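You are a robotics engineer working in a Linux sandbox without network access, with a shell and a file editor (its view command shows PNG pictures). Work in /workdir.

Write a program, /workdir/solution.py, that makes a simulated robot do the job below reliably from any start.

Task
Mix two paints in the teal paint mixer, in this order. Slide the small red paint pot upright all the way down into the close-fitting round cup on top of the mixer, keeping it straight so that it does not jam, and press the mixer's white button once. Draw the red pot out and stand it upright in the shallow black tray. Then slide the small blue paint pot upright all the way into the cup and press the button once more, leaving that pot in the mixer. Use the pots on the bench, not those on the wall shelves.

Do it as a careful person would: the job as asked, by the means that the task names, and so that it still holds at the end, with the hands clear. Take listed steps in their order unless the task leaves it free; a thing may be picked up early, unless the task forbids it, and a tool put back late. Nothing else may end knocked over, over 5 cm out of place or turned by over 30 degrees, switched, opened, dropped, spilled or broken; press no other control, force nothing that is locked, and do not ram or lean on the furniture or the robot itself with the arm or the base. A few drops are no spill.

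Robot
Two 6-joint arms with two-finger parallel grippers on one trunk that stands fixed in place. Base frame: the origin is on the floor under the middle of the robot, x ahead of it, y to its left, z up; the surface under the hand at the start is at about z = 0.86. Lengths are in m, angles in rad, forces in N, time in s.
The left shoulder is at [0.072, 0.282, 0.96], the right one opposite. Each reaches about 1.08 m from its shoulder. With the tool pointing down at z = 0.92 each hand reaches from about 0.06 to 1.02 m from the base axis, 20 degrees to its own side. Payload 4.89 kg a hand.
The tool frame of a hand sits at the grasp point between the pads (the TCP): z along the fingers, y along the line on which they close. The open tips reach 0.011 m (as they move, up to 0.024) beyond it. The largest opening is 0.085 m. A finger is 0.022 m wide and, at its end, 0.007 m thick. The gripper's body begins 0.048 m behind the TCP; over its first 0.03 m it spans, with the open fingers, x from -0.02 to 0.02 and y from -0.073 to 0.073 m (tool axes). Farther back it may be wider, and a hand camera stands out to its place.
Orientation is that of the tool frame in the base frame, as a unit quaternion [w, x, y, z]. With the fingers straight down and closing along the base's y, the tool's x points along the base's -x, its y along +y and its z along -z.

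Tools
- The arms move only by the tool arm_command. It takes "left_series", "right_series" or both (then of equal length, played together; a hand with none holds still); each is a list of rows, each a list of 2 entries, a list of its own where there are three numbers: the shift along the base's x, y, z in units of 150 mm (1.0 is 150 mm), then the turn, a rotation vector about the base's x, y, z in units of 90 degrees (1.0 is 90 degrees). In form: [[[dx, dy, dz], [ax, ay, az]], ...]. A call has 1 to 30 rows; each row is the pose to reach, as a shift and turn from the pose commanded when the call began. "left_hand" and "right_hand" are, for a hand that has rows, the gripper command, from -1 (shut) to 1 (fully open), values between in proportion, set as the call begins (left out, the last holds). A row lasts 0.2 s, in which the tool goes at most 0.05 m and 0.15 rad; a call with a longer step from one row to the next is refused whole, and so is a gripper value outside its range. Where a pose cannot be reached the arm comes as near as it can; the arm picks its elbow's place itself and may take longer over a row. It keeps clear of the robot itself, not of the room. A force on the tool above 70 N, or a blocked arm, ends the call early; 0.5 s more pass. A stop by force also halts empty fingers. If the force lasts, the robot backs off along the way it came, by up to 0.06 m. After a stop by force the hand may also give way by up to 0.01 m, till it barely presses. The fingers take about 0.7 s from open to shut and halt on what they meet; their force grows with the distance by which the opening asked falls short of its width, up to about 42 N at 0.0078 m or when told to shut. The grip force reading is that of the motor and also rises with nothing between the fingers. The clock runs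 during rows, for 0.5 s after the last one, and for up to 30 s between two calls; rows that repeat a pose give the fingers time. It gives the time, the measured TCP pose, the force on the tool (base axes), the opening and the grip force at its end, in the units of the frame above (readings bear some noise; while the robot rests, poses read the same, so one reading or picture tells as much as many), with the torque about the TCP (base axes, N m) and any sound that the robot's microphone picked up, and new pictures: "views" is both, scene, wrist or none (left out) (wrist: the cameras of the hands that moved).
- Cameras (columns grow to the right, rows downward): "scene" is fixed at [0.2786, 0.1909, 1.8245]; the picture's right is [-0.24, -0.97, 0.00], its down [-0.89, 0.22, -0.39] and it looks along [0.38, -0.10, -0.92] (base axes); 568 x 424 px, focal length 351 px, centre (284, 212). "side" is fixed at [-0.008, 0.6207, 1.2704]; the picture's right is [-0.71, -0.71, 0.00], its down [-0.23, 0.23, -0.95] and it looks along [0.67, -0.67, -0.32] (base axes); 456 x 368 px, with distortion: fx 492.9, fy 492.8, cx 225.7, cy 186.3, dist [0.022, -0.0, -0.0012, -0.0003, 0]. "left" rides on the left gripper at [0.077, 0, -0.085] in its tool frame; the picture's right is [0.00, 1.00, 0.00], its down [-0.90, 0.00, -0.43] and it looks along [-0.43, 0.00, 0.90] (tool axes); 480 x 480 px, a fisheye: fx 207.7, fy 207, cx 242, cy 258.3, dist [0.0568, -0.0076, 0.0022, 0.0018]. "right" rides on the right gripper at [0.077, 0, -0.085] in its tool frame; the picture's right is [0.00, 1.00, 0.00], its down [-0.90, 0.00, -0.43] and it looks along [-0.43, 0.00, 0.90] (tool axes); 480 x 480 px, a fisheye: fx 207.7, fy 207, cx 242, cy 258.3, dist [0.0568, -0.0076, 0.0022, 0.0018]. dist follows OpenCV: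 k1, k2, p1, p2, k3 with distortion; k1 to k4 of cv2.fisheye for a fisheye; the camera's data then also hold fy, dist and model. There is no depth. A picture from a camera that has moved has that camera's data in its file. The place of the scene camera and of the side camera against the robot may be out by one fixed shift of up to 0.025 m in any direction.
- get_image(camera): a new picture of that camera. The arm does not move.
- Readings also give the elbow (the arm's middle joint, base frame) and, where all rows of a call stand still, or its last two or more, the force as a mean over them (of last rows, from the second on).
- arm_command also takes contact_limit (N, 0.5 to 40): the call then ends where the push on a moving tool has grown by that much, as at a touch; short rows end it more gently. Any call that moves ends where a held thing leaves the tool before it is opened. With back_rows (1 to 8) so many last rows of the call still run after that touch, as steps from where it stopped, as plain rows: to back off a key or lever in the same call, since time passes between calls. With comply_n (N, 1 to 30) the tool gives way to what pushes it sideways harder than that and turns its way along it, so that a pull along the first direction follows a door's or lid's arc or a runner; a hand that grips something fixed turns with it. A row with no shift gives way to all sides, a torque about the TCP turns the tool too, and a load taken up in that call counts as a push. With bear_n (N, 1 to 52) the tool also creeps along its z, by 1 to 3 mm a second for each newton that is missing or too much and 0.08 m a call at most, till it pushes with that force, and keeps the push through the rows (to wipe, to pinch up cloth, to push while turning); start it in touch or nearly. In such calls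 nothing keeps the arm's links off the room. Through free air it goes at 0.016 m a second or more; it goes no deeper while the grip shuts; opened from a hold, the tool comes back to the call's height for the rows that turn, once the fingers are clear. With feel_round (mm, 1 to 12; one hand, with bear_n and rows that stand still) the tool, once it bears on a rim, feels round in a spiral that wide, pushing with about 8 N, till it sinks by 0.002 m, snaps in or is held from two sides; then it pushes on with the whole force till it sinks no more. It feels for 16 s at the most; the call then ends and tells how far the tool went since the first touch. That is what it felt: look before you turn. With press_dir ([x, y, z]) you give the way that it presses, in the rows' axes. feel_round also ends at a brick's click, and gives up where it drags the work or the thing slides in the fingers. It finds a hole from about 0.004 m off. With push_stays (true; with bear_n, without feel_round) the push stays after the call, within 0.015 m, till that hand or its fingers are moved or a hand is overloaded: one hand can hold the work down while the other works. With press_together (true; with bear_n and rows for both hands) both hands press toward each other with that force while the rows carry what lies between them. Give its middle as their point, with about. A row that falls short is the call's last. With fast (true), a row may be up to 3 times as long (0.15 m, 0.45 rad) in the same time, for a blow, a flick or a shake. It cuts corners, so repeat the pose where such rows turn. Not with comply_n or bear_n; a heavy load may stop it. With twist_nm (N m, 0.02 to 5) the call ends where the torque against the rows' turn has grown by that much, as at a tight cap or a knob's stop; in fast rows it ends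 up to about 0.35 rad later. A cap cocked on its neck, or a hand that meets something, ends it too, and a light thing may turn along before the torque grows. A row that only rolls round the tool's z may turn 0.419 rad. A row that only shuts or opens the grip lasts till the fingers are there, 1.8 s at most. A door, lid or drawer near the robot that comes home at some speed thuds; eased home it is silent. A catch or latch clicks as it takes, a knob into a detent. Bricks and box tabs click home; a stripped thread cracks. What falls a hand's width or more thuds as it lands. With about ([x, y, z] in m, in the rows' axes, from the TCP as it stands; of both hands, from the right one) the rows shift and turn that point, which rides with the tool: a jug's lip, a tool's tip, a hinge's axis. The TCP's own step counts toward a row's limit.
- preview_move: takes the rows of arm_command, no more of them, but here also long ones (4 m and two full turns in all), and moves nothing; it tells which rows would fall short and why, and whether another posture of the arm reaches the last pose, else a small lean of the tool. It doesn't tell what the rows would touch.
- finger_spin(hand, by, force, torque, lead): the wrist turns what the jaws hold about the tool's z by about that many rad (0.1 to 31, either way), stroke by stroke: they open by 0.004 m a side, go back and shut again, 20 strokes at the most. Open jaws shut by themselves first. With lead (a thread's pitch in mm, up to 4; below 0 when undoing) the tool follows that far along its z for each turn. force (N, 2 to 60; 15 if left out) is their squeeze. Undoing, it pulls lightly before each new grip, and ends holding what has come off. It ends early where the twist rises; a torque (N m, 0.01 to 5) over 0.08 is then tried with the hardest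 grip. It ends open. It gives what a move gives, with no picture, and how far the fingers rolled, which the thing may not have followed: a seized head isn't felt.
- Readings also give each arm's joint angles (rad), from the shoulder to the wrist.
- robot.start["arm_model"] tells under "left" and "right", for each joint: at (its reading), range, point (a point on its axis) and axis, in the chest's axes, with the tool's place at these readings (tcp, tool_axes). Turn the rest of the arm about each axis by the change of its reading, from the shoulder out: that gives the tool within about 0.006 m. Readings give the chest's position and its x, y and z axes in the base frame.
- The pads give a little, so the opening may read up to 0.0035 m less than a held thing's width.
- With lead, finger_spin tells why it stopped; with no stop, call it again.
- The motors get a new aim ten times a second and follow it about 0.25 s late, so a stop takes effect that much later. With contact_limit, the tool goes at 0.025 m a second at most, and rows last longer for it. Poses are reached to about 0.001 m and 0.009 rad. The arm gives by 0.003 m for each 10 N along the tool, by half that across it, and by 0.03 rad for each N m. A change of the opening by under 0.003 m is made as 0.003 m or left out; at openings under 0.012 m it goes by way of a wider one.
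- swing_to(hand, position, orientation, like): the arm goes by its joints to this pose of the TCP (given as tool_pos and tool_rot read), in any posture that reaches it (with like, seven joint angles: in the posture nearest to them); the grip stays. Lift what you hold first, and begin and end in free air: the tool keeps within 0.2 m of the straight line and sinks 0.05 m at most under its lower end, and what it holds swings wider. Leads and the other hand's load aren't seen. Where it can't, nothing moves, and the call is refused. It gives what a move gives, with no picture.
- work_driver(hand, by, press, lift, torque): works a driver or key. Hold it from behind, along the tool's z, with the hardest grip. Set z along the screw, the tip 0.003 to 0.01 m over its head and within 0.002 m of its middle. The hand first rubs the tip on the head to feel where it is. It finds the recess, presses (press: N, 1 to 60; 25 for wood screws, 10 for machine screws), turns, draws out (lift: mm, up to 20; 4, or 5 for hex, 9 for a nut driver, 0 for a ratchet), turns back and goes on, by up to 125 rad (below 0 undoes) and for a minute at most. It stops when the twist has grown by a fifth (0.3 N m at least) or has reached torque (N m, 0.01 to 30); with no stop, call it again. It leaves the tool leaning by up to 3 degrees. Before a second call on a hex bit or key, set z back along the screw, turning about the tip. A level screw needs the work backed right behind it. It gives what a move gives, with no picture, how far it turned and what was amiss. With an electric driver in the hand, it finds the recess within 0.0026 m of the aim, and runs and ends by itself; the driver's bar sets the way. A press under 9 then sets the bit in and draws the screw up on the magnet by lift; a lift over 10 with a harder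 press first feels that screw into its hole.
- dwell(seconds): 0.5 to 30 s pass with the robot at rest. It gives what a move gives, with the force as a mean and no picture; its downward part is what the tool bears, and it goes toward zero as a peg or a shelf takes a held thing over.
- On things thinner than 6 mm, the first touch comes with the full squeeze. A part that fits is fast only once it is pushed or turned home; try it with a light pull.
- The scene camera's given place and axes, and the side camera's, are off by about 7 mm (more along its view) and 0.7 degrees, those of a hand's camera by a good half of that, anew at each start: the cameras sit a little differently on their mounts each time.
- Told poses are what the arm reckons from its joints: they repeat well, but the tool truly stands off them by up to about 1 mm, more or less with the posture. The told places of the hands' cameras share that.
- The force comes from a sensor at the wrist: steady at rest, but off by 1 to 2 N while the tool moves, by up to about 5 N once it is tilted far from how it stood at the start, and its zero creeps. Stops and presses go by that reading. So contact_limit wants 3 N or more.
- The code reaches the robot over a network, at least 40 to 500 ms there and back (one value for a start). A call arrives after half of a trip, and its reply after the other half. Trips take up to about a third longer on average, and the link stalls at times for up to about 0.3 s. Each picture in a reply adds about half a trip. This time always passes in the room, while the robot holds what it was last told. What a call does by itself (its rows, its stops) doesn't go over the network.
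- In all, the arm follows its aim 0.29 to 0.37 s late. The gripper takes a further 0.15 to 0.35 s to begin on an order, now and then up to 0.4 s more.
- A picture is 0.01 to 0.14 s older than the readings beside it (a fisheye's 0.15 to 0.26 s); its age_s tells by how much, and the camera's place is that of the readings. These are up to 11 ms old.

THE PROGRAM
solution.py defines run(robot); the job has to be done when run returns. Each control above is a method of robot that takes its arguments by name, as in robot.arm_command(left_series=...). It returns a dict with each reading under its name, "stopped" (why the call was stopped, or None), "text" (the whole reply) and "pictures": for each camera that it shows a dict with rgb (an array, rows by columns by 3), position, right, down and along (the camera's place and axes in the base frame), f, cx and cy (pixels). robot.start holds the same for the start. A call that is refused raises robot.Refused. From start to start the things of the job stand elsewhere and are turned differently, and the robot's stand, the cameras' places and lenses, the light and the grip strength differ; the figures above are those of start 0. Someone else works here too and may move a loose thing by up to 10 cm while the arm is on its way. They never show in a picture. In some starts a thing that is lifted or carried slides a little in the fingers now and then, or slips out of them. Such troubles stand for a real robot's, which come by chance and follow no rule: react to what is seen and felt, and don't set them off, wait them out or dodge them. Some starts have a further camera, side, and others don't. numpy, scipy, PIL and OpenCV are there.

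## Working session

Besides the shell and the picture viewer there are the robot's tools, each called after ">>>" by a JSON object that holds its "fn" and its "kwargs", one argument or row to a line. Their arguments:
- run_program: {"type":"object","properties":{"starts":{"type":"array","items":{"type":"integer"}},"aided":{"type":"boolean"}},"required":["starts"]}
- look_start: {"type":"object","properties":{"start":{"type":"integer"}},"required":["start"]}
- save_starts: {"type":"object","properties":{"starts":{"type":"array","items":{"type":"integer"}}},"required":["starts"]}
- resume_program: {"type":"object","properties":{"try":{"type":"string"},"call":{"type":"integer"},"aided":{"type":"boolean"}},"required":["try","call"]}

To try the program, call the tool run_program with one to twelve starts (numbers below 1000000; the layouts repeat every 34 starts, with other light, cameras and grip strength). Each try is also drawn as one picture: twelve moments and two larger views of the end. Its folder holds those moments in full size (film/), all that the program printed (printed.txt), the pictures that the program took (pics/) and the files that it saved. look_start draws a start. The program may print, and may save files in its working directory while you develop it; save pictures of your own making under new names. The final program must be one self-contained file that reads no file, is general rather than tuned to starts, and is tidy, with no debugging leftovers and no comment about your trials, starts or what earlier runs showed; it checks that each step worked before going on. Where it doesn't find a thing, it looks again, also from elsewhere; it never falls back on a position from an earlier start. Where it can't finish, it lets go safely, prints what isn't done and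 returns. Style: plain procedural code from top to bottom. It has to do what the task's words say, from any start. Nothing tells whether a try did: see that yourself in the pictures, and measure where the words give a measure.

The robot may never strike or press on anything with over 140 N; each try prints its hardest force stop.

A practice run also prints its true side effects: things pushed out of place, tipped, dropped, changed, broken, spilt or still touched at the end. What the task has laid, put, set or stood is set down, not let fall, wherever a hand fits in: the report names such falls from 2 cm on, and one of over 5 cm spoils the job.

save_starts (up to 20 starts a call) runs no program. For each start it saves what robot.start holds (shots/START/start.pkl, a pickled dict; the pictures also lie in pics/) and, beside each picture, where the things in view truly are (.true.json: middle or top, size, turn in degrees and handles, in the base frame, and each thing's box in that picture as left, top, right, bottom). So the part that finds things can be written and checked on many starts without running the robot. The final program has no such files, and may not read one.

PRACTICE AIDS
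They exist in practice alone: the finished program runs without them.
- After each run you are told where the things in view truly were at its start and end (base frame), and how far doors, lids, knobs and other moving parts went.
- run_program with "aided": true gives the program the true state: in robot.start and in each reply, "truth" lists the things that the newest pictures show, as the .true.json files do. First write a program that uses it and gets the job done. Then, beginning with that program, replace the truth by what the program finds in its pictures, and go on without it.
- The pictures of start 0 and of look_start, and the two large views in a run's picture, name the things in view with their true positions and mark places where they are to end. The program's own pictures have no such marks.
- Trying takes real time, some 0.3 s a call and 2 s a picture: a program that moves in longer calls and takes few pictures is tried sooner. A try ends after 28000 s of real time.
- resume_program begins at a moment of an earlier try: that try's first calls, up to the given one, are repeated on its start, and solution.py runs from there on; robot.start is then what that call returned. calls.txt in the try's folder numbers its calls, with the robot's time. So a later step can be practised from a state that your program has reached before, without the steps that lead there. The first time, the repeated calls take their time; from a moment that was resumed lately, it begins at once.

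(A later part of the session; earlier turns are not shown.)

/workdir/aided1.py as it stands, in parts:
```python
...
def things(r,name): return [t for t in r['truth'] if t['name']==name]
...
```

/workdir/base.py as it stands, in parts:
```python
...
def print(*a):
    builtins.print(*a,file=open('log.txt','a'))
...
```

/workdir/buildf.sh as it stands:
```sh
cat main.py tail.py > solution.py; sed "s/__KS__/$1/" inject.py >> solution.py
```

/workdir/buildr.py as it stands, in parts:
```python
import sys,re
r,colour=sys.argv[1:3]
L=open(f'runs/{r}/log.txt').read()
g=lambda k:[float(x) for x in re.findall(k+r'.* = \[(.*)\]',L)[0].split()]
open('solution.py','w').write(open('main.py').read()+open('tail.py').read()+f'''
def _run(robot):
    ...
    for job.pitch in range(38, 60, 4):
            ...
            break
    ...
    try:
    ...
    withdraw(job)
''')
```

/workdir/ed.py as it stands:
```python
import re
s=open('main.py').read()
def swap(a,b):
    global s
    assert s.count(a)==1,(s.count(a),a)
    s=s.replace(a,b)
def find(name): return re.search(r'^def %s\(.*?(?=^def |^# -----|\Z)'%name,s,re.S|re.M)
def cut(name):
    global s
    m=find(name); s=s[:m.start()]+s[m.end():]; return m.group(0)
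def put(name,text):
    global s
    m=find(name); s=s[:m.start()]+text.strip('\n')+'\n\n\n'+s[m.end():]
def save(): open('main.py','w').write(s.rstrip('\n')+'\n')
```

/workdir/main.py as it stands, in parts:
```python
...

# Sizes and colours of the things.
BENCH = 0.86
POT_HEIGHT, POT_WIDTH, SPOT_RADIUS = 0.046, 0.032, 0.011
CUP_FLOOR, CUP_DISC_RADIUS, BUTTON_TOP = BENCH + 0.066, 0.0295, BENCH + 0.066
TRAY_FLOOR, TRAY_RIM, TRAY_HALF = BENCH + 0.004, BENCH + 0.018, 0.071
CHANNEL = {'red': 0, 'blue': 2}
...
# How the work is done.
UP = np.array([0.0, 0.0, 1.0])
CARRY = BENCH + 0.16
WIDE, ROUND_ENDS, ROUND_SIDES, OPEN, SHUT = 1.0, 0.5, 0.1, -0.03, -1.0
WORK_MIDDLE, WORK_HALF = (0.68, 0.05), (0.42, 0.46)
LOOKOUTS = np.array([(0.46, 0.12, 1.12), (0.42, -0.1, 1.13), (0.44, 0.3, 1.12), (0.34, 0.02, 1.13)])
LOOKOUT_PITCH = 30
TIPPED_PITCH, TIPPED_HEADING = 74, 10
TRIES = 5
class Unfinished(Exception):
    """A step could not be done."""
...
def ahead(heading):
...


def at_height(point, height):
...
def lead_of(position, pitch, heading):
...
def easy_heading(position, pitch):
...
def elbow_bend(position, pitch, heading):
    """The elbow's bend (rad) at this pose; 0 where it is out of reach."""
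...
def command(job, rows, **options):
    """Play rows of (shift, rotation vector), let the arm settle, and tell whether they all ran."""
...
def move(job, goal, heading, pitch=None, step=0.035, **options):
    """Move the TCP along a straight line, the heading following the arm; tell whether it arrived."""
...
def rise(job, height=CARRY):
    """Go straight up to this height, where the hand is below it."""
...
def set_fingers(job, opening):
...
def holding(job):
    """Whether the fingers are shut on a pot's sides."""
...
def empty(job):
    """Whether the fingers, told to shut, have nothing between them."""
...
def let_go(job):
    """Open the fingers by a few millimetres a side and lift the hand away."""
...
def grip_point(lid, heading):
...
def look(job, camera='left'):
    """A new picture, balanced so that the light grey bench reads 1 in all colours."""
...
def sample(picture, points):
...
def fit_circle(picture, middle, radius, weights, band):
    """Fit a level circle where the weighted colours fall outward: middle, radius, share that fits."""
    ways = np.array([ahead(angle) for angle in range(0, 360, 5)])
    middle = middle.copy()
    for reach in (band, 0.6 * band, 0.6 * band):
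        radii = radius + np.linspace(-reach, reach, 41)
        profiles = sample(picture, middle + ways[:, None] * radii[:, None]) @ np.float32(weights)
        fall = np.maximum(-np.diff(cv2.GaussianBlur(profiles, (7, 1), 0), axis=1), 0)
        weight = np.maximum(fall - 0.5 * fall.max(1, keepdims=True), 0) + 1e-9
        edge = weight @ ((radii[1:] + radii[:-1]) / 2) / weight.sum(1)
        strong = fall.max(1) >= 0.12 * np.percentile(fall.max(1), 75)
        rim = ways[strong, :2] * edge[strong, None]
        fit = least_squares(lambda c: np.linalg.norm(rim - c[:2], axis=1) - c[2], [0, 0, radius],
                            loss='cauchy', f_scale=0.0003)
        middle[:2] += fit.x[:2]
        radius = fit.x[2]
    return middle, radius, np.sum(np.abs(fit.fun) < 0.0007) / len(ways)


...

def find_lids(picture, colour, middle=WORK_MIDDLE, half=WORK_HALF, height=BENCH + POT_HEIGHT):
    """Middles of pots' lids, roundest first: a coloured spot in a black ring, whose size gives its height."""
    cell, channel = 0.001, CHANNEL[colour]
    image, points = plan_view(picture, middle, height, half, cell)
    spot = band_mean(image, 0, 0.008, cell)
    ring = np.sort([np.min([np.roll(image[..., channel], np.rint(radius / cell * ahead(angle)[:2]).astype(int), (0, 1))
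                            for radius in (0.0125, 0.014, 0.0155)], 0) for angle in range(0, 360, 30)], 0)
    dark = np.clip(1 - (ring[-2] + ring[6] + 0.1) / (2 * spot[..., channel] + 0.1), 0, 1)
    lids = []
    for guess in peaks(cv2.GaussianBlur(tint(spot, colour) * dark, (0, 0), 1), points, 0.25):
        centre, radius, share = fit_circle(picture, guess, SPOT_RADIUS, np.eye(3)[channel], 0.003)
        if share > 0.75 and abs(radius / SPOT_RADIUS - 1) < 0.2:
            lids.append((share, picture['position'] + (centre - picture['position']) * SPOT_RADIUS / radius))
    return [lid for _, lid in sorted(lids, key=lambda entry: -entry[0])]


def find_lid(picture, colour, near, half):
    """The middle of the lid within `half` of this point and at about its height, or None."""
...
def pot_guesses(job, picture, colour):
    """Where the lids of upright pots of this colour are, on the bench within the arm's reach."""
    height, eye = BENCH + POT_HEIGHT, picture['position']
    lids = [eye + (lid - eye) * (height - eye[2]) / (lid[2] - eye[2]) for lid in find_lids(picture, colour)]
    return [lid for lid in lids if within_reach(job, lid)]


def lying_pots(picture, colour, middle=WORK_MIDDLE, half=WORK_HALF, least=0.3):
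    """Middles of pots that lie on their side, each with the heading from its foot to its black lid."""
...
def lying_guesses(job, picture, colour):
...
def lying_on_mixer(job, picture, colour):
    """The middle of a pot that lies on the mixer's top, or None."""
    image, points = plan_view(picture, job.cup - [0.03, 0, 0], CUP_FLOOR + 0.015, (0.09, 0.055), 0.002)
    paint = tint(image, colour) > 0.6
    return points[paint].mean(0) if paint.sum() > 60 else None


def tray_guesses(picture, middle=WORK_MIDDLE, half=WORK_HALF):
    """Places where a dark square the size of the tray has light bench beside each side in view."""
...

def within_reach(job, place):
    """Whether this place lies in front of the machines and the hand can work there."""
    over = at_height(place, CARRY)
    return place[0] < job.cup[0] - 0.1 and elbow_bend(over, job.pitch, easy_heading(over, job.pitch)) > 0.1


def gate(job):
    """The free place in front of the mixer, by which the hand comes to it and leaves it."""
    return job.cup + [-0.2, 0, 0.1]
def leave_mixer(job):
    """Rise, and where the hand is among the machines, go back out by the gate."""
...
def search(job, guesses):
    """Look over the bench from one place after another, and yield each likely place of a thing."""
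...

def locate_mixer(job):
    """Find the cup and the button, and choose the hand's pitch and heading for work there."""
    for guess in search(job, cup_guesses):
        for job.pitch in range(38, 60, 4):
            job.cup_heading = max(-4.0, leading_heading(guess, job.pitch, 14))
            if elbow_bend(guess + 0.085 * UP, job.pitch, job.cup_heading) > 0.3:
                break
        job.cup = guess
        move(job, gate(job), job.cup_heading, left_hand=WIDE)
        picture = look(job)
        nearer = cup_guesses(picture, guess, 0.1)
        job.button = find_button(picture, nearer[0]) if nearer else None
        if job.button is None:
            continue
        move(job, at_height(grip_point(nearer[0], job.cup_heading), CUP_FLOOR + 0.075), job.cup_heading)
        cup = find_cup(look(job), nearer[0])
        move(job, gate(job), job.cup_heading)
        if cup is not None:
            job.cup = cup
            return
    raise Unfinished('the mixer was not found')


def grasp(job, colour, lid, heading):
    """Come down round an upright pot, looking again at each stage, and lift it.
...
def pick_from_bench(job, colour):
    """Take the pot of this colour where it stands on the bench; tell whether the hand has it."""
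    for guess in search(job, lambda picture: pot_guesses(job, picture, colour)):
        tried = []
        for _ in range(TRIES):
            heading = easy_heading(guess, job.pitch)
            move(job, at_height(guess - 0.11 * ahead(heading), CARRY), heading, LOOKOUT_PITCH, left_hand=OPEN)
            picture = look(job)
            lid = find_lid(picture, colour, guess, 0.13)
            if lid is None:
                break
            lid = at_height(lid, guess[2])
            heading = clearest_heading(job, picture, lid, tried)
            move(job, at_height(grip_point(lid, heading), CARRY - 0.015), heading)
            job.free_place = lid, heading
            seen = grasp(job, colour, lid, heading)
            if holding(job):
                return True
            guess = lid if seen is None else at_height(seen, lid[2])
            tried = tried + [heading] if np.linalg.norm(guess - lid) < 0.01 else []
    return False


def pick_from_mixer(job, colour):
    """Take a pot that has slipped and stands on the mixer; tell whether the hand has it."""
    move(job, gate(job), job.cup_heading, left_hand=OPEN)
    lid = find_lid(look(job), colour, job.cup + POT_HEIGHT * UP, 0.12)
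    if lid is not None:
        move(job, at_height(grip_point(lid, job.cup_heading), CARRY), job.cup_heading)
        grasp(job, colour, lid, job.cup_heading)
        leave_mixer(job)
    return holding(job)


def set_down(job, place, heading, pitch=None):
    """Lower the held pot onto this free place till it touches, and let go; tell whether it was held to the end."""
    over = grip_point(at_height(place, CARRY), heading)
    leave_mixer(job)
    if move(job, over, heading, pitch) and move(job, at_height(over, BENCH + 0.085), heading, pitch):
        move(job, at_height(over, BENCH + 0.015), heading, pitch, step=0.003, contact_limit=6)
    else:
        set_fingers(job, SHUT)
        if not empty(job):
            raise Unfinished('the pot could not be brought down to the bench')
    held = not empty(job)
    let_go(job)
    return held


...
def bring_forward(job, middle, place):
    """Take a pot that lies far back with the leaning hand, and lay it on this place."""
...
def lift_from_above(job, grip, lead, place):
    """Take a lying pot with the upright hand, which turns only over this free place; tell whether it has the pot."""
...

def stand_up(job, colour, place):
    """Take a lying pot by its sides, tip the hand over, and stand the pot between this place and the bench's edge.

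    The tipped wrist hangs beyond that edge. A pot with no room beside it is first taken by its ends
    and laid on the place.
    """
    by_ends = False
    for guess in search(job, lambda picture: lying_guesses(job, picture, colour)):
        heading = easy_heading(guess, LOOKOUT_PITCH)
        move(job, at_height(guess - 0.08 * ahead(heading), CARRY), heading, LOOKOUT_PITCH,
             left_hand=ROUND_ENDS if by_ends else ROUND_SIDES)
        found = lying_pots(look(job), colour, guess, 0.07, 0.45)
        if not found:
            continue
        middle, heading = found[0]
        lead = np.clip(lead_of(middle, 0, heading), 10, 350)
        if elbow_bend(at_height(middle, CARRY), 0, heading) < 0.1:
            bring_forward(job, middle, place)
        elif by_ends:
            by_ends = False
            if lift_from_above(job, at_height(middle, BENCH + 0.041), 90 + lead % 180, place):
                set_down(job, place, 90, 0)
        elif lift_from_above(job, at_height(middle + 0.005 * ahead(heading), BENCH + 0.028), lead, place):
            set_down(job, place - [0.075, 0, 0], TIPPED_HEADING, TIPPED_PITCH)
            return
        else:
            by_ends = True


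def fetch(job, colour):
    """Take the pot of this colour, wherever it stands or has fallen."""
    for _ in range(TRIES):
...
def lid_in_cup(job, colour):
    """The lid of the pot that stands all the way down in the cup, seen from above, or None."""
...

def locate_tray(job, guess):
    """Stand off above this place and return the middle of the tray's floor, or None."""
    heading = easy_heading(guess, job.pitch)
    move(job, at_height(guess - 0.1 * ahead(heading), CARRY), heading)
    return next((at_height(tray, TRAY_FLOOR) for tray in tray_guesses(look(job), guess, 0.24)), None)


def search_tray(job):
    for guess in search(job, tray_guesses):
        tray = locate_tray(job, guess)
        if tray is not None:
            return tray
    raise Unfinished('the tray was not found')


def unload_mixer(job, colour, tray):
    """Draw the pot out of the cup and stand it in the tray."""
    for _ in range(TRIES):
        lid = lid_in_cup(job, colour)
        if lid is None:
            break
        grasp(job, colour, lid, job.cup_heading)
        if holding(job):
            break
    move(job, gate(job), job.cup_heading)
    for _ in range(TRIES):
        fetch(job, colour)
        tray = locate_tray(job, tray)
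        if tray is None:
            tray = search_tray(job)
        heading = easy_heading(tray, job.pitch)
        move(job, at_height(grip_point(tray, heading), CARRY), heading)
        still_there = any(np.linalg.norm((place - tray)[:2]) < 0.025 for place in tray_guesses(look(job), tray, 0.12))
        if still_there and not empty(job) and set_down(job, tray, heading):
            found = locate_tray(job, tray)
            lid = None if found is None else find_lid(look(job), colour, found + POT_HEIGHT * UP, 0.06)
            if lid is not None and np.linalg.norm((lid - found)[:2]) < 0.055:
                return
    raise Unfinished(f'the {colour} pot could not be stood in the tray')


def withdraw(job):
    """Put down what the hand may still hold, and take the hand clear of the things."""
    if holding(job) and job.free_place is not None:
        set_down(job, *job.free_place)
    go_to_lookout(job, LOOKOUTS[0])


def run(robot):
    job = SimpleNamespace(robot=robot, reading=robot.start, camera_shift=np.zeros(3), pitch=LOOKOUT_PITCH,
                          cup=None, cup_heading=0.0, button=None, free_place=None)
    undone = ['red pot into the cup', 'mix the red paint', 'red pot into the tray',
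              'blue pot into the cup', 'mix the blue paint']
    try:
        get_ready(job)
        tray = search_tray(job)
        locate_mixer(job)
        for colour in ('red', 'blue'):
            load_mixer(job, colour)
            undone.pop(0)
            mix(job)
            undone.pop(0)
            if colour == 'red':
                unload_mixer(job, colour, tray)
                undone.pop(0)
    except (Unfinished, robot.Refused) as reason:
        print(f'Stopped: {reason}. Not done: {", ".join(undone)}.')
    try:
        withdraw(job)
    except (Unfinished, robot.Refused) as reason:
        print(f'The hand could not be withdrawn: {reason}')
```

View /workdir/v/m.png

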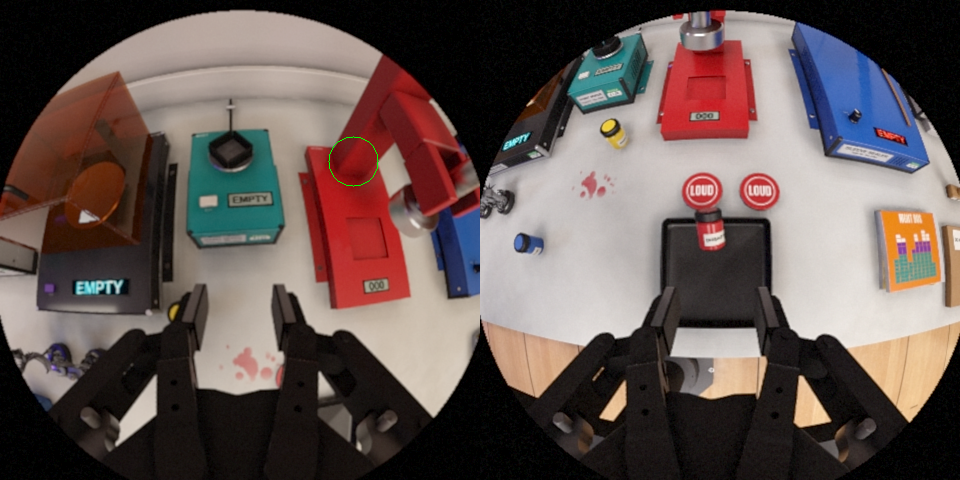

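```bash
cd /workdir && nproc && cat > ev7.py <<'E'
import pickle,glob,re,numpy as np,cv2,main as M,sys
from multiprocessing import Pool
from scipy.spatial.transform import Rotation
cv2.setNumThreads(1)
def prep(p,sh):
    p=dict(p,on_hand=p['cam']=='left'); rgb=p['rgb'].astype(np.float32)
    grey=(rgb.min(2)>.62*rgb.max(2))&(rgb.max(2)>40); light=grey&(rgb.max(2)>=np.median(rgb.max(2)[grey]))
    p['image']=rgb/np.median(rgb[light],axis=0)
    if p['on_hand']: p['position']=p['position']+Rotation.from_quat(np.roll(p['rot'],-1)).as_matrix()@sh
    return p
def feats(p,lid,col):
    ways=np.array([M.ahead(a) for a in range(0,360,15)]); ch=M.CHANNEL[col]
    ins=M.sample(p,lid+ways[:,None]*np.array([.003,.006,.008])[:,None])[...,ch].mean()
    out=M.sample(p,lid+ways[:,None]*np.array([.0125,.014,.0155])[:,None])[...,ch].min(1)
    return ins,np.median(out)/ins,np.percentile(out,80)/ins
def one(r):
    try:
        L=open(r+'/log.txt').read(); P=pickle.load(open(r+'/pics.pkl','rb'))
        sh=np.array(re.findall(r'camera_shift = \[(.*)\]',L)[0].split(),float)
    except Exception: return []
    out=[]
    for i,p in enumerate(P):
        if i<4 or not p.get('truth'): continue
        if p['gap']<0.002 and p['pos'][2]<0.96: continue
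        q=prep(p,sh)
        tr=[np.array(t['centre'])+[0,0,.023] for t in p['truth'] if t['name']=='bright paint pot' and t['tilt']<20]
        for col in ('red','blue'):
            if abs(p['gap']-.032)<.004: lids=M.find_lids(q,col,p['pos'],.045,p['pos'][2]); kind='held'
            elif p['pos'][2]>1.08 : lids=M.find_lids(q,col); kind='far'
            else: lids=M.find_lids(q,col,np.array(p['pos'])+[.08,0,0],.22,.972 if p['pos'][0]>.68 and p['pos'][2]>.96 else .906); kind='near'
            for l in lids:
                e=q['position']; d=min([np.linalg.norm(e+(l-e)*(t[2]-e[2])/(l[2]-e[2])-t) for t in tr]+[1])
                out.append((r[5:],i,p['cam'],kind,col,d<.03,*feats(q,l,col),*l))
    return out
if __name__=='__main__':
    rs=sorted(glob.glob('runs/009*')+glob.glob('runs/01[013478]*')+glob.glob('runs/023*'))
    with Pool(4) as pool: R=sum(pool.map(one,rs,1),[])
    pickle.dump(R,open('ev7.pkl','wb')); print(len(R))
E
time timeout 570 python ev7.py
```

```text
2
2997
real	6m2.196s
user	10m22.234s
sys	1m13.897s
```

```bash
cd /workdir && python - <<'E'
import pickle,numpy as np
np.set_printoptions(precision=2,suppress=True,linewidth=200)
R=pickle.load(open('ev7.pkl','rb'))
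for cam in ('left','scene'):
 for kind in ('held','near','far'):
  for col in ('red','blue'):
    T=np.array([r[6:9] for r in R if r[2]==cam and r[3]==kind and r[4]==col and r[5]])
    if len(T): print(cam,kind,col,len(T),'inside',np.percentile(T[:,0],[0,1,50]),'med',np.percentile(T[:,1],[50,99,100]),'p80',np.percentile(T[:,2],[50,99,100]))
F=[r for r in R if not r[5]]
print(len(F))
for r in F[::max(1,len(F)//45)]: print(*r[:5],np.array(r[6:]))
E
```

```text
left held red 456 inside [0.27 0.29 0.52] med [0.06 0.11 0.12] p80 [0.12 0.19 0.2 ]
left held blue 167 inside [0.12 0.13 0.25] med [0.05 0.07 0.08] p80 [0.13 0.19 0.2 ]
left near red 654 inside [0.33 0.39 0.63] med [0.11 0.32 0.36] p80 [0.14 0.55 0.71]
left near blue 499 inside [0.35 0.38 0.81] med [0.16 0.35 0.44] p80 [0.23 0.66 0.8 ]
left far red 294 inside [0.74 0.79 0.96] med [0.29 0.47 0.48] p80 [0.4  0.67 0.75]
left far blue 506 inside [0.58 0.74 0.9 ] med [0.29 0.44 0.46] p80 [0.4  0.68 0.77]
scene far red 37 inside [0.86 0.87 1.04] med [0.2  0.25 0.27] p80 [0.26 0.37 0.37]
scene far blue 187 inside [0.83 0.83 0.99] med [0.29 0.45 0.46] p80 [0.39 0.54 0.55]
197
009_start1 9 left far red [ 0.71  0.36  0.87  1.01 -0.35  0.9 ]
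009_start12 23 left near blue [1.6  0.14 0.21 0.84 0.21 0.94]
009_start2 23 left near red [0.52 0.46 0.58 0.85 0.22 0.94]
009_start6 42 left near red [ 0.56  0.17  0.26  0.55 -0.09  0.92]
010_start20 6 left far red [ 0.68  0.73  0.98  0.98 -0.43  0.89]
010_start21 6 left far red [ 0.58  0.27  0.58  0.99 -0.44  0.83]
010_start21 34 left far red [ 0.58  0.28  0.66  0.96 -0.41  0.85]
010_start26 6 left far red [ 0.72  0.73  0.93  0.95 -0.4   0.91]
010_start27 32 left far red [ 0.45  0.46  0.83  0.52 -0.18  0.83]
011_start28 13 left far red [ 0.64  0.44  0.85  1.01 -0.37  0.9 ]
011_start29 6 left far red [ 0.66  0.44  0.88  1.12 -0.38  0.87]
011_start30 4 left far red [ 0.55  0.3   0.62  1.01 -0.36  0.89]
011_start31 6 left far red [ 0.56  0.34  0.65  1.01 -0.36  0.87]
011_start32 26 left far red [ 0.62  0.28  0.6   1.   -0.37  0.88]
011_start33 6 left far red [ 0.57  0.41  0.67  0.99 -0.52  0.83]
013_start1 40 left far red [ 0.43  0.53  0.73  0.48 -0.21  0.86]
013_start3 6 left far red [ 0.63  0.44  0.74  1.02 -0.37  0.87]
013_start3 39 left near red [ 0.87  0.87  0.97  0.92 -0.08  0.89]
014_start10 41 left far red [ 0.45  0.53  0.79  0.46 -0.19  0.85]
014_start12 25 left near blue [1.65 0.14 0.18 0.85 0.19 0.95]
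014_start12 69 left far red [ 0.41  0.44  0.48  0.51 -0.13  0.89]
014_start17 8 left near red [0.5  0.49 0.54 0.81 0.21 0.94]
014_start17 23 left far red [ 0.55  0.46  0.74  0.95 -0.47  0.86]
014_start8 9 left far red [ 0.69  0.43  0.78  1.14 -0.41  0.85]
017_start17 6 left far red [ 0.57  0.42  0.71  0.95 -0.47  0.85]
017_start17 43 left near blue [1.79 0.11 0.17 0.79 0.25 0.95]
017_start2 25 left far red [ 0.72  0.42  0.64  0.7  -0.    0.85]
017_start8 48 left near red [0.43 0.47 0.53 0.91 0.27 0.94]
018_start0 18 left near blue [1.71 0.11 0.2  0.85 0.29 0.95]
018_start0 38 scene far red [ 0.73  0.37  0.66  0.95 -0.22  0.77]
018_start0 54 left far red [ 0.6   0.38  0.64  1.04 -0.39  0.87]
018_start1 49 left far blue [ 0.74  0.4   0.65  0.82 -0.02  0.94]
018_start3 4 left far red [ 0.62  0.43  0.68  1.01 -0.36  0.88]
018_start3 34 left far red [ 0.64  0.4   0.67  1.   -0.35  0.89]
018_start3 46 left far blue [0.69 0.49 0.7  0.85 0.03 0.94]
018_start3 54 left far red [ 0.48  0.46  0.86  0.46 -0.1   0.9 ]
018_start5 43 left far red [ 0.45  0.46  0.62  0.51 -0.19  0.87]
018_start6 36 scene far red [ 0.95  0.62  0.9   0.58 -0.22  0.73]
018_start6 48 left far red [ 0.56  0.3   0.63  1.01 -0.37  0.88]
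018_start6 58 scene far red [ 1.02  0.65  0.93  0.58 -0.23  0.71]
018_start6 75 left far red [ 0.57  0.33  0.6   1.04 -0.4   0.86]
018_start7 21 left far red [ 0.69  0.5   0.76  0.68 -0.    0.85]
018_start9 57 left far blue [ 0.53  0.58  0.95  1.08 -0.42  0.9 ]
018_start9 81 left far blue [ 0.49  0.6   0.98  1.1  -0.43  0.89]
023_start11 36 left far red [ 0.49  0.44  0.68  0.51 -0.24  0.88]
023_start12 33 left far red [ 1.    0.48  0.95  0.54 -0.13  0.88]
023_start13 35 left far red [ 1.09  0.41  0.8   0.6  -0.3   0.86]
023_start14 48 left far red [ 0.68  0.87  0.98  1.02 -0.06  0.94]
023_start14 78 left far red [ 0.69  0.87  0.99  1.   -0.06  0.96]
023_start15 134 left far blue [ 0.4   0.34  0.98  0.68 -0.4   0.87]
```

```bash
cd /workdir && python - <<'E'
from ed import *
import ed
swap("UP = np.array([0.0, 0.0, 1.0])\n","")
swap("# Sizes and colours of the things.\n","""UP = np.array([0.0, 0.0, 1.0])
WAYS = np.array([(np.cos(angle), np.sin(angle), 0) for angle in np.radians(range(0, 360, 5))])

# Sizes and colours of the things.
""")
swap("    ways = np.array([ahead(angle) for angle in range(0, 360, 5)])\n","")
swap("middle + ways[:, None]","middle + WAYS[:, None]"); swap("rim = ways[strong","rim = WAYS[strong"); swap("/ len(ways)","/ len(WAYS)")
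swap("def find_lids(",'''def has_black_ring(picture, spot, channel):
    profiles = sample(picture, spot + WAYS[:, None] * [[0.005], [0.0125], [0.014], [0.0155]])[..., channel]
    return np.median(profiles[:, 1:].min(1)) < 0.55 * profiles[:, 0].mean()


def find_lids(''')
swap('''        if share > 0.75 and abs(radius / SPOT_RADIUS - 1) < 0.2:
            lids.append((share, picture['position'] + (centre - picture['position']) * SPOT_RADIUS / radius))
''','''        lid = picture['position'] + (centre - picture['position']) * SPOT_RADIUS / radius
        if share > 0.75 and abs(radius / SPOT_RADIUS - 1) < 0.2 and has_black_ring(picture, lid, channel):
            lids.append((share, lid))
''')
swap("job.cup - [0.03, 0, 0], CUP_FLOOR + 0.015, (0.09, 0.055)","job.cup + MIXER_MIDDLE, CUP_FLOOR + 0.015, MIXER_HALF")
swap("TRAY_FLOOR, TRAY_RIM,","MIXER_MIDDLE, MIXER_HALF = (-0.04, 0, 0), (0.078, 0.055)\nTRAY_FLOOR, TRAY_RIM,")
put('within_reach','''
def within_reach(job, place):
    """Whether this place lies in front of the machines and the hand can work there."""
    before, aside, _ = job.cup - place
    over = at_height(place, CARRY)
    return (before > (0.11 if abs(aside) < 0.1 else 0.17)
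            and elbow_bend(over, job.pitch, easy_heading(over, job.pitch)) > 0.1)
''')
put('pick_from_mixer','''
def pick_from_mixer(job, colour):
    """Take a pot that has slipped and stands on the mixer or in its cup; tell whether the hand has it."""
    move(job, gate(job), job.cup_heading, left_hand=OPEN)
    middle = job.cup + MIXER_MIDDLE + POT_HEIGHT * UP
    lid = find_lid(look(job), colour, middle, MIXER_HALF[0])
    if lid is None or any(abs(lid - middle)[:2] > MIXER_HALF):
        return False
    if move(job, at_height(grip_point(lid, job.cup_heading), CARRY), job.cup_heading):
        grasp(job, colour, lid, job.cup_heading)
    leave_mixer(job)
    return holding(job)
''')
put('set_down','''
def hover(job, place, heading, pitch=None):
    """Bring the held pot to just above this free place; tell whether it is still held."""
    leave_mixer(job)
    stops = [at_height(grip_point(place, heading), height) for height in (CARRY, BENCH + 0.095)]
    if not all(move(job, stop, heading, pitch) for stop in stops):
        set_fingers(job, SHUT)
        if not empty(job):
            raise Unfinished('the pot could not be brought down to the bench')
    return not empty(job)


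def touch_down(job):
    """Lower the held pot till it touches, and let go; tell whether it was held to the end."""
    command(job, [(-depth * UP, np.zeros(3)) for depth in np.linspace(0.003, 0.081, 27)], contact_limit=6)
    held = not empty(job)
    let_go(job)
    return held


def set_down(job, place, heading, pitch=None):
    if hover(job, place, heading, pitch):
        touch_down(job)
''')
put('stand_up','''
def stand_up(job, colour, place):
    """Take a lying pot by its sides, tip the hand over, and stand the pot between this place and the bench's edge.

    The tipped wrist hangs beyond that edge. A pot is first laid on the place where it lies far back,
    where there is no room beside it, and in the tray, whose black hides which end is the lid.
    """
    by_ends = False
    for guess in search(job, lambda picture: lying_guesses(job, picture, colour)):
        heading = easy_heading(guess, LOOKOUT_PITCH)
        move(job, at_height(guess - 0.08 * ahead(heading), CARRY), heading, LOOKOUT_PITCH,
             left_hand=ROUND_ENDS if by_ends else ROUND_SIDES)
        found = lying_pots(look(job), colour, guess, 0.07, 0.45)
        if not found or not within_reach(job, found[0][0]):
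            continue
        middle, heading = found[0]
        lead = np.clip(lead_of(middle, 0, heading), 10, 350)
        if elbow_bend(at_height(middle, CARRY), 0, heading) < 0.1:
            bring_forward(job, middle, place)
        elif by_ends:
            by_ends = False
            if lift_from_above(job, at_height(middle, BENCH + 0.041), 90 + lead % 180, place):
                set_down(job, place, 90, 0)
        elif not lift_from_above(job, at_height(middle + 0.005 * ahead(heading), BENCH + 0.028), lead, place):
            by_ends = True
        elif max(abs(middle - job.tray)) < TRAY_HALF:
            set_down(job, place, TIPPED_HEADING, 0)
        else:
            set_down(job, place - [0.075, 0, 0], TIPPED_HEADING, TIPPED_PITCH)
            return
''')
cut('locate_tray'); cut('search_tray')
swap("def locate_mixer(",'''def locate_tray(job):
    """Find the tray from close by, first where it was last seen."""
    for guess in itertools.chain([] if job.tray is None else [job.tray], search(job, tray_guesses)):
        heading = easy_heading(guess, job.pitch)
        move(job, at_height(guess - 0.1 * ahead(heading), CARRY), heading)
        found = tray_guesses(look(job), guess, 0.24)
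        if found:
            job.tray = found[0]
            return
    raise Unfinished('the tray was not found')


def locate_mixer(''')
put('unload_mixer','''
def draw_from_cup(job, colour):
    for _ in range(TRIES):
        lid = lid_in_cup(job, colour)
        if lid is None:
            break
        grasp(job, colour, lid, job.cup_heading)
        if holding(job):
            break
    leave_mixer(job)


def stand_in_tray(job, colour):
    """Stand the pot in the middle of the tray, and see that it stands there."""
    confirmed = False
    for _ in range(2 * TRIES):
        fetch(job, colour)
        aim = job.tray
        if not hover(job, aim, easy_heading(aim, job.pitch)):
            continue
        still_there = confirmed or any(np.linalg.norm(tray - aim) < 0.025 for tray in tray_guesses(look(job), aim, 0.12))
        stood = still_there and touch_down(job)
        rise(job)
        locate_tray(job)
        confirmed = not still_there and np.linalg.norm(job.tray - aim) < 0.025
        lid = find_lid(look(job), colour, at_height(job.tray, TRAY_FLOOR + POT_HEIGHT), 0.06) if stood else None
        if lid is not None and np.linalg.norm((lid - job.tray)[:2]) < 0.055:
            return
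    raise Unfinished(f'the {colour} pot could not be stood in the tray')
''')
swap("        tray = search_tray(job)\n","        locate_tray(job)\n")
swap("                unload_mixer(job, colour, tray)\n","                draw_from_cup(job, colour)\n                stand_in_tray(job, colour)\n")
swap("button=None, free_place=None","button=None, tray=None, free_place=None")
swap("    if holding(job) and job.free_place is not None:","    if holding(job):")
save()
t=open('tail.py').read().replace("unload_mixer","draw_from_cup stand_in_tray hover touch_down"); open('tail.py','w').write(t)
t=open('buildr.py').read().replace("free_place=None","free_place=None, tray=np.array({g('tray_guesses')[:3]})"); open('buildr.py','w').write(t)
E
python -c "import main"; awk 'length>120{print FILENAME": "FNR}' main.py; sh buildf.sh "[(2,0.6),(2,0.9),(3,0.5),(4,1.0),(5,0.2),(5,0.6),(6,0.3),(6,0.9),(7,0.9),(8,0.9),(9,0.7),(10,0.4)]"
```

```text
main.py: 759
```

>>> {"fn": "run_program", "kwargs": {
  "starts": [12,13,15,18,20,21],
  "aided": true
}}

```text
start 12: the program ran to its end; ended at 228 s after 140 calls; force stops 0; side effects: none; picture: runs/024_start12/film.png
truly, at the start (base frame, m): bright paint pot middle [0.468, 0.162, 0.883], turned -147.0 degrees; paint mixer cup top [0.935, -0.06, 0.926], turned -90.0 degrees; paint mixer shake button middle [0.865, -0.03, 0.923], slid to -0.0 (shut 0.0, open 0.002); badge tray inside top [0.52, -0.149, 0.863], turned 0.0 degrees; bright paint pot middle [0.449, 0.094, 0.883], turned -23.0 degrees; badge press lever middle [0.798, -0.25, 1.191], turned to -0.0 degrees (shut 0.0, open 35.0); sponge middle [0.52, 0.33, 0.876]; raw dragon casting middle [0.655, 0.25, 0.913], turned -90.0 degrees; raw robot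 casting middle [0.655, 0.16, 0.896], turned -90.0 degrees; badge press ram middle [0.82, -0.25, 1.043], slid to -0.0 (shut 0.0, open 0.087); badge tray middle [0.52, -0.149, 0.87], turned 0.0 degrees; water jug middle [0.595, 0.47, 0.932], turned -90.0 degrees; badge blank middle [0.635, -0.209, 0.862], turned -90.0 degrees; curing box start button middle [0.77, 0.23, 0.903], slid to -0.0 (shut 0.0, open 0.002); badge blank middle [0.635, -0.129, 0.862], turned -90.0 degrees; bright paint pot middle [0.735, 0.011, 0.883], turned 0.0 degrees
truly, at the end (base frame, m): bright paint pot middle [0.521, -0.149, 0.887], turned 55.0 degrees; paint mixer cup top [0.935, -0.06, 0.926], turned -80.0 degrees; paint mixer shake button middle [0.865, -0.03, 0.923], slid to -0.0 (shut 0.0, open 0.002); badge tray inside top [0.52, -0.149, 0.863], turned 0.0 degrees; bright paint pot middle [0.936, -0.06, 0.949], turned 130.0 degrees; raw robot casting middle [0.655, 0.16, 0.896], turned -90.0 degrees; sponge middle [0.52, 0.33, 0.876]; raw dragon casting middle [0.655, 0.25, 0.913], turned -90.0 degrees; badge tray middle [0.52, -0.149, 0.87], turned 0.0 degrees; bright paint pot middle [0.735, 0.011, 0.883], turned 0.0 degrees; curing box start button middle [0.77, 0.23, 0.903], slid to -0.0 (shut 0.0, open 0.002); badge blank middle [0.635, -0.129, 0.862], turned -90.0 degrees; water jug middle [0.595, 0.47, 0.932], turned -90.0 degrees; night bus bagged disc middle [0.556, -0.599, 0.876], turned -86.0 degrees; slow tide bagged disc middle [0.555, -0.6, 0.865], turned -90.0 degrees
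truly, parts that move: paint mixer shake button slides from 0 (shut) to 2 (open) mm: -0 at the start, -0 to 2.5 on the way, -0 at the end; badge press lever turns from 0 (shut) to 35 (open) degrees: -0 at the start, -0 to -0 on the way, -0 at the end; badge press ram slides from 0 (shut) to 87 (open) mm: -0 at the start, -0 to -0 on the way, -0 at the end; curing box start button slides from 0 (shut) to 2 (open) mm: -0 at the start, -0 to -0 on the way, -0 at the end; curing box hood turns from 0 (shut) to 85 (open) degrees: -0 at the start, -0 to -0 on the way, -0 at the end; paint mixer spinning cup turns from 0 (shut) to 360 (open) degrees: 0 at the start, -1187.6 to 772 on the way, -369.9 at the end; sleeve sealer dwell knob turns from 0 (shut) to 60 (open) degrees: 0 at the start, 0 to 0 on the way, 0 at the end

start 13: the program ran to its end; ended at 380 s after 203 calls; force stops 0; side effects: paint was dropped, not set down; bright paint pot was let fall 6 cm into its place; picture: runs/024_start13/film.png
truly, at the start (base frame, m): bright paint pot middle [0.499, 0.202, 0.883], turned -126.0 degrees; paint mixer cup top [0.935, -0.06, 0.926], turned -90.0 degrees; paint mixer shake button middle [0.865, -0.03, 0.923], slid to -0.0 (shut 0.0, open 0.002); badge tray inside top [0.52, -0.268, 0.863], turned 0.0 degrees; bright paint pot middle [0.563, 0.038, 0.883], turned -89.0 degrees; sponge middle [0.52, 0.33, 0.876]; raw robot casting middle [0.655, 0.16, 0.896], turned -90.0 degrees; raw dragon casting middle [0.655, 0.25, 0.913], turned -90.0 degrees
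truly, at the end (base frame, m): bright paint pot middle [0.521, -0.266, 0.887], turned 83.0 degrees; paint mixer cup top [0.935, -0.06, 0.926], turned 120.0 degrees; paint mixer shake button middle [0.865, -0.03, 0.923], slid to -0.0 (shut 0.0, open 0.002); badge tray inside top [0.52, -0.268, 0.863], turned 0.0 degrees; bright paint pot middle [0.936, -0.06, 0.949], turned -51.0 degrees; raw robot casting middle [0.655, 0.16, 0.896], turned -90.0 degrees; sponge middle [0.52, 0.33, 0.876]; raw dragon casting middle [0.655, 0.25, 0.913], turned -90.0 degrees; curing box start button middle [0.77, 0.23, 0.903], slid to -0.0 (shut 0.0, open 0.002); water jug middle [0.595, 0.47, 0.932], turned -90.0 degrees; bright paint pot middle [0.735, -0.108, 0.883], turned 0.0 degrees; night bus bagged disc middle [0.556, -0.599, 0.876], turned -86.0 degrees; slow tide bagged disc middle [0.555, -0.6, 0.865], turned -90.0 degrees
truly, parts that move: paint mixer shake button slides from 0 (shut) to 2 (open) mm: -0 at the start, -0 to 2.5 on the way, -0 at the end; curing box start button slides from 0 (shut) to 2 (open) mm: -0 at the start, -0 to -0 on the way, -0 at the end; badge press ram slides from 0 (shut) to 87 (open) mm: -0 at the start, -0 to -0 on the way, -0 at the end; badge press lever turns from 0 (shut) to 35 (open) degrees: -0 at the start, -0 to -0 on the way, -0 at the end; curing box hood turns from 0 (shut) to 85 (open) degrees: -0 at the start, -0 to -0 on the way, -0 at the end; paint mixer spinning cup turns from 0 (shut) to 360 (open) degrees: 0 at the start, -755.2 to 1462.3 on the way, 509.7 at the end; sleeve sealer dwell knob turns from 0 (shut) to 60 (open) degrees: 0 at the start, 0 to 0 on the way, 0 at the end; ultrasonic bath start button slides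 from 0 (shut) to 2 (open) mm: -0 at the start, -0 to -0 on the way, -0 at the end

start 15: the program ran to its end; ended at 181 s after 139 calls; force stops 0; side effects: none; picture: runs/024_start15/film.png
truly, at the start (base frame, m): bright paint pot middle [0.659, 0.107, 0.883], turned -113.0 degrees; paint mixer cup top [0.885, -0.01, 0.926], turned -90.0 degrees; paint mixer shake button middle [0.815, 0.02, 0.923], slid to -0.0 (shut 0.0, open 0.002); badge tray inside top [0.515, -0.18, 0.863], turned 0.0 degrees; bright paint pot middle [0.548, -0.029, 0.883], turned -177.0 degrees; badge press lever middle [0.748, -0.2, 1.191], turned to -0.0 degrees (shut 0.0, open 35.0); raw robot casting middle [0.605, 0.21, 0.896], turned -90.0 degrees; raw dragon casting middle [0.605, 0.3, 0.913], turned -90.0 degrees; badge press ram middle [0.77, -0.2, 1.043], slid to -0.0 (shut 0.0, open 0.087); badge tray middle [0.515, -0.18, 0.87], turned 0.0 degrees; sponge middle [0.47, 0.38, 0.876]; curing box start button middle [0.72, 0.28, 0.903], slid to -0.0 (shut 0.0, open 0.002)
truly, at the end (base frame, m): bright paint pot middle [0.518, -0.18, 0.887], turned -167.0 degrees; paint mixer cup top [0.885, -0.01, 0.926], turned 55.0 degrees; paint mixer shake button middle [0.815, 0.02, 0.923], slid to -0.0 (shut 0.0, open 0.002); badge tray inside top [0.517, -0.184, 0.863], turned 0.0 degrees; bright paint pot middle [0.886, -0.009, 0.949], turned 10.0 degrees; raw robot casting middle [0.605, 0.21, 0.896], turned -90.0 degrees; raw dragon casting middle [0.605, 0.3, 0.913], turned -90.0 degrees; sponge middle [0.47, 0.38, 0.876]; curing box start button middle [0.72, 0.28, 0.903], slid to -0.0 (shut 0.0, open 0.002); bright paint pot middle [0.73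, -0.02, 0.883], turned 0.0 degrees; badge tray middle [0.517, -0.184, 0.87], turned 0.0 degrees; night bus bagged disc middle [0.506, -0.549, 0.876], turned -86.0 degrees; badge blank middle [0.63, -0.16, 0.862], turned -90.0 degrees; slow tide bagged disc middle [0.505, -0.55, 0.865], turned -90.0 degrees; curing box hood middle [0.864, 0.21, 0.985], turned to -0.0 degrees (shut 0.0, open 85.0); badge press lever middle [0.748, -0.2, 1.191], turned to -0.0 degrees (shut 0.0, open 35.0)
truly, parts that move: paint mixer shake button slides from 0 (shut) to 2 (open) mm: -0 at the start, -0 to 2.5 on the way, -0 at the end; badge press lever turns from 0 (shut) to 35 (open) degrees: -0 at the start, -0 to -0 on the way, -0 at the end; badge press ram slides from 0 (shut) to 87 (open) mm: -0 at the start, -0 to -0 on the way, -0 at the end; curing box start button slides from 0 (shut) to 2 (open) mm: -0 at the start, -0 to -0 on the way, -0 at the end; paint mixer spinning cup turns from 0 (shut) to 360 (open) degrees: 0 at the start, -748.4 to 179 on the way, -505.3 at the end; curing box hood turns from 0 (shut) to 85 (open) degrees: -0 at the start, -0 to -0 on the way, -0 at the end; sleeve sealer dwell knob turns from 0 (shut) to 60 (open) degrees: 0 at the start, 0 to 0 on the way, 0 at the end

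start 18: the program ran to its end; ended at 254 s after 193 calls; force stops 0; side effects: none; picture: runs/024_start18/film.png
truly, at the start (base frame, m): bright paint pot middle [0.659, -0.036, 0.883], turned -40.0 degrees; paint mixer cup top [0.885, -0.01, 0.926], turned -90.0 degrees; paint mixer shake button middle [0.815, 0.02, 0.923], slid to -0.0 (shut 0.0, open 0.002); badge tray inside top [0.516, -0.18, 0.863], turned 0.0 degrees; bright paint pot middle [0.554, -0.019, 0.883], turned 101.0 degrees; badge press lever middle [0.748, -0.2, 1.191], turned to -0.0 degrees (shut 0.0, open 35.0); raw robot casting middle [0.605, 0.21, 0.896], turned -90.0 degrees; raw dragon casting middle [0.605, 0.3, 0.913], turned -90.0 degrees; sponge middle [0.47, 0.38, 0.876]; curing box start button middle [0.72, 0.28, 0.903], slid to -0.0 (shut 0.0, open 0.002); badge tray middle [0.516, -0.18, 0.87], turned 0.0 degrees; badge press ram middle [0.77, -0.2, 1.043], slid to -0.0 (shut 0.0, open 0.087); water jug middle [0.545, 0.52, 0.932], turned -90.0 degrees; curing box hood middle [0.864, 0.21, 0.985], turned to -0.0 degrees (shut 0.0, open 85.0); badge blank middle [0.631, -0.24, 0.862], turned -90.0 degrees; badge blank middle [0.631, -0.16, 0.862], turned -90.0 degrees
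truly, at the end (base frame, m): bright paint pot middle [0.519, -0.182, 0.887], turned 74.0 degrees; paint mixer cup top [0.885, -0.01, 0.926], turned -120.0 degrees; paint mixer shake button middle [0.815, 0.02, 0.923], slid to -0.0 (shut 0.0, open 0.002); badge tray inside top [0.516, -0.18, 0.863], turned 0.0 degrees; bright paint pot middle [0.885, -0.009, 0.949], turned -6.0 degrees; raw robot casting middle [0.605, 0.21, 0.896], turned -90.0 degrees; raw dragon casting middle [0.605, 0.3, 0.913], turned -90.0 degrees; sponge middle [0.47, 0.38, 0.876]; curing box start button middle [0.72, 0.28, 0.903], slid to -0.0 (shut 0.0, open 0.002); bright paint pot middle [0.736, -0.019, 0.883], turned -1.0 degrees; badge tray middle [0.516, -0.18, 0.87], turned 0.0 degrees; night bus bagged disc middle [0.506, -0.549, 0.876], turned -86.0 degrees; badge blank middle [0.631, -0.16, 0.862], turned -90.0 degrees; slow tide bagged disc middle [0.505, -0.55, 0.865], turned -90.0 degrees; curing box hood middle [0.864, 0.21, 0.985], turned to -0.0 degrees (shut 0.0, open 85.0); badge press lever middle [0.748, -0.2, 1.191], turned to -0.0 degrees (shut 0.0, open 35.0)
truly, parts that move: paint mixer shake button slides from 0 (shut) to 2 (open) mm: -0 at the start, -0 to 2.5 on the way, -0 at the end; badge press lever turns from 0 (shut) to 35 (open) degrees: -0 at the start, -0 to -0 on the way, -0 at the end; curing box start button slides from 0 (shut) to 2 (open) mm: -0 at the start, -0 to -0 on the way, -0 at the end; badge press ram slides from 0 (shut) to 87 (open) mm: -0 at the start, -0 to -0 on the way, -0 at the end; curing box hood turns from 0 (shut) to 85 (open) degrees: -0 at the start, -0 to -0 on the way, -0 at the end; paint mixer spinning cup turns from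 0 (shut) to 360 (open) degrees: 0 at the start, -768.5 to 959.3 on the way, 750.4 at the end; sleeve sealer dwell knob turns from 0 (shut) to 60 (open) degrees: 0 at the start, 0 to 0 on the way, 0 at the end

start 20: the program ran to its end; ended at 188 s after 140 calls; force stops 0; side effects: none; picture: runs/024_start20/film.png
truly, at the start (base frame, m): bright paint pot middle [0.548, -0.006, 0.883], turned -44.0 degrees; paint mixer cup top [0.885, -0.01, 0.926], turned -90.0 degrees; paint mixer shake button middle [0.815, 0.02, 0.923], slid to -0.0 (shut 0.0, open 0.002); badge tray inside top [0.524, -0.18, 0.863], turned 0.0 degrees; bright paint pot middle [0.508, 0.176, 0.883], turned 90.0 degrees; badge press lever middle [0.748, -0.2, 1.191], turned to -0.0 degrees (shut 0.0, open 35.0); raw dragon casting middle [0.605, 0.3, 0.913], turned -90.0 degrees; raw robot casting middle [0.605, 0.21, 0.896], turned -90.0 degrees; badge press ram middle [0.77, -0.2, 1.043], slid to -0.0 (shut 0.0, open 0.087); curing box start button middle [0.72, 0.28, 0.903], slid to -0.0 (shut 0.0, open 0.002); badge tray middle [0.524, -0.18, 0.87], turned 0.0 degrees; sponge middle [0.47, 0.38, 0.876]; curing box hood middle [0.864, 0.21, 0.985], turned to -0.0 degrees (shut 0.0, open 85.0); badge blank middle [0.639, -0.24, 0.862], turned -90.0 degrees; badge blank middle [0.639, -0.16, 0.862], turned -90.0 degrees; water jug middle [0.545, 0.52, 0.932], turned -90.0 degrees
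truly, at the end (base frame, m): bright paint pot middle [0.526, -0.179, 0.887], turned -156.0 degrees; paint mixer cup top [0.885, -0.01, 0.926], turned -54.0 degrees; paint mixer shake button middle [0.815, 0.02, 0.923], slid to -0.0 (shut 0.0, open 0.002); badge tray inside top [0.524, -0.18, 0.863], turned 0.0 degrees; bright paint pot middle [0.886, -0.009, 0.949], turned -140.0 degrees; raw robot casting middle [0.605, 0.21, 0.896], turned -90.0 degrees; raw dragon casting middle [0.605, 0.3, 0.913], turned -90.0 degrees; sponge middle [0.47, 0.38, 0.876]; curing box start button middle [0.72, 0.28, 0.903], slid to -0.0 (shut 0.0, open 0.002); bright paint pot middle [0.746, -0.022, 0.883], turned 1.0 degrees; badge tray middle [0.524, -0.18, 0.87], turned 0.0 degrees; night bus bagged disc middle [0.506, -0.549, 0.876], turned -86.0 degrees; badge blank middle [0.639, -0.16, 0.862], turned -90.0 degrees; slow tide bagged disc middle [0.505, -0.55, 0.865], turned -90.0 degrees; curing box hood middle [0.864, 0.21, 0.985], turned to -0.0 degrees (shut 0.0, open 85.0); badge press lever middle [0.748, -0.2, 1.191], turned to -0.0 degrees (shut 0.0, open 35.0)
truly, parts that move: paint mixer shake button slides from 0 (shut) to 2 (open) mm: -0 at the start, -0 to 2.5 on the way, -0 at the end; badge press lever turns from 0 (shut) to 35 (open) degrees: -0 at the start, -0 to -0 on the way, -0 at the end; badge press ram slides from 0 (shut) to 87 (open) mm: -0 at the start, -0 to -0 on the way, -0 at the end; curing box start button slides from 0 (shut) to 2 (open) mm: -0 at the start, -0 to -0 on the way, -0 at the end; curing box hood turns from 0 (shut) to 85 (open) degrees: -0 at the start, -0 to -0 on the way, -0 at the end; ultrasonic bath start button slides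 from 0 (shut) to 2 (open) mm: -0 at the start, -0 to -0 on the way, -0 at the end; ultrasonic bath time knob turns from 0 (shut) to 60 (open) degrees: 0 at the start, 0 to 0 on the way, 0 at the end; paint mixer spinning cup turns from 0 (shut) to 360 (open) degrees: 0 at the start, -1051 to 1.8 on the way, -36 at the end

start 21: the program ran to its end; ended at 216 s after 146 calls; force stops 0; side effects: none; picture: runs/024_start21/film.png
truly, at the start (base frame, m): bright paint pot middle [0.483, 0.11, 0.883], turned -39.0 degrees; paint mixer cup top [0.885, 0.04, 0.926], turned -90.0 degrees; paint mixer shake button middle [0.815, 0.07, 0.923], slid to -0.0 (shut 0.0, open 0.002); badge tray inside top [0.47, -0.066, 0.863], turned 0.0 degrees; bright paint pot middle [0.384, 0.061, 0.883], turned 101.0 degrees; badge press lever middle [0.748, -0.15, 1.191], turned to -0.0 degrees (shut 0.0, open 35.0); badge press ram middle [0.77, -0.15, 1.043], slid to -0.0 (shut 0.0, open 0.087); raw robot casting middle [0.605, 0.26, 0.896], turned -90.0 degrees; raw dragon casting middle [0.605, 0.35, 0.913], turned -90.0 degrees; badge blank middle [0.585, -0.126, 0.862], turned -90.0 degrees; sleeve sealer dwell knob middle [0.7, -0.375, 0.919], turned to 0.0 degrees (shut 0.0, open 60.0); badge tray middle [0.47, -0.066, 0.87], turned 0.0 degrees; curing box start button middle [0.72, 0.33, 0.903], slid to -0.0 (shut 0.0, open 0.002); badge blank middle [0.585, -0.046, 0.862], turned -90.0 degrees; sponge middle [0.47, 0.43, 0.876]; bright paint pot middle [0.685, 0.094, 0.883], turned 0.0 degrees
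truly, at the end (base frame, m): bright paint pot middle [0.469, -0.065, 0.887], turned 132.0 degrees; paint mixer cup top [0.885, 0.04, 0.926], turned -42.0 degrees; paint mixer shake button middle [0.815, 0.07, 0.923], slid to -0.0 (shut 0.0, open 0.002); badge tray inside top [0.47, -0.066, 0.863], turned 0.0 degrees; bright paint pot middle [0.886, 0.04, 0.949], turned -61.0 degrees; raw robot casting middle [0.605, 0.26, 0.896], turned -90.0 degrees; badge tray middle [0.47, -0.066, 0.87], turned 0.0 degrees; bright paint pot middle [0.685, 0.094, 0.883], turned 0.0 degrees; badge blank middle [0.585, -0.046, 0.862], turned -90.0 degrees; raw dragon casting middle [0.605, 0.35, 0.913], turned -90.0 degrees; badge blank middle [0.585, -0.126, 0.862], turned -90.0 degrees; sponge middle [0.47, 0.43, 0.876]; curing box start button middle [0.72, 0.33, 0.903], slid to -0.0 (shut 0.0, open 0.002); badge press lever middle [0.748, -0.15, 1.191], turned to -0.0 degrees (shut 0.0, open 35.0); night bus bagged disc middle [0.506, -0.499, 0.876], turned -86.0 degrees; badge press ram middle [0.77, -0.15, 1.043], slid to -0.0 (shut 0.0, open 0.087)
truly, parts that move: paint mixer shake button slides from 0 (shut) to 2 (open) mm: -0 at the start, -0 to 2.5 on the way, -0 at the end; badge press lever turns from 0 (shut) to 35 (open) degrees: -0 at the start, -0 to -0 on the way, -0 at the end; badge press ram slides from 0 (shut) to 87 (open) mm: -0 at the start, -0 to -0 on the way, -0 at the end; sleeve sealer dwell knob turns from 0 (shut) to 60 (open) degrees: 0 at the start, 0 to 0 on the way, 0 at the end; curing box start button slides from 0 (shut) to 2 (open) mm: -0 at the start, -0 to -0 on the way, -0 at the end; curing box hood turns from 0 (shut) to 85 (open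) degrees: -0 at the start, -0 to -0 on the way, -0 at the end; paint mixer spinning cup turns from 0 (shut) to 360 (open) degrees: 0 at the start, -490.7 to 1180.6 on the way, 312.5 at the end
```

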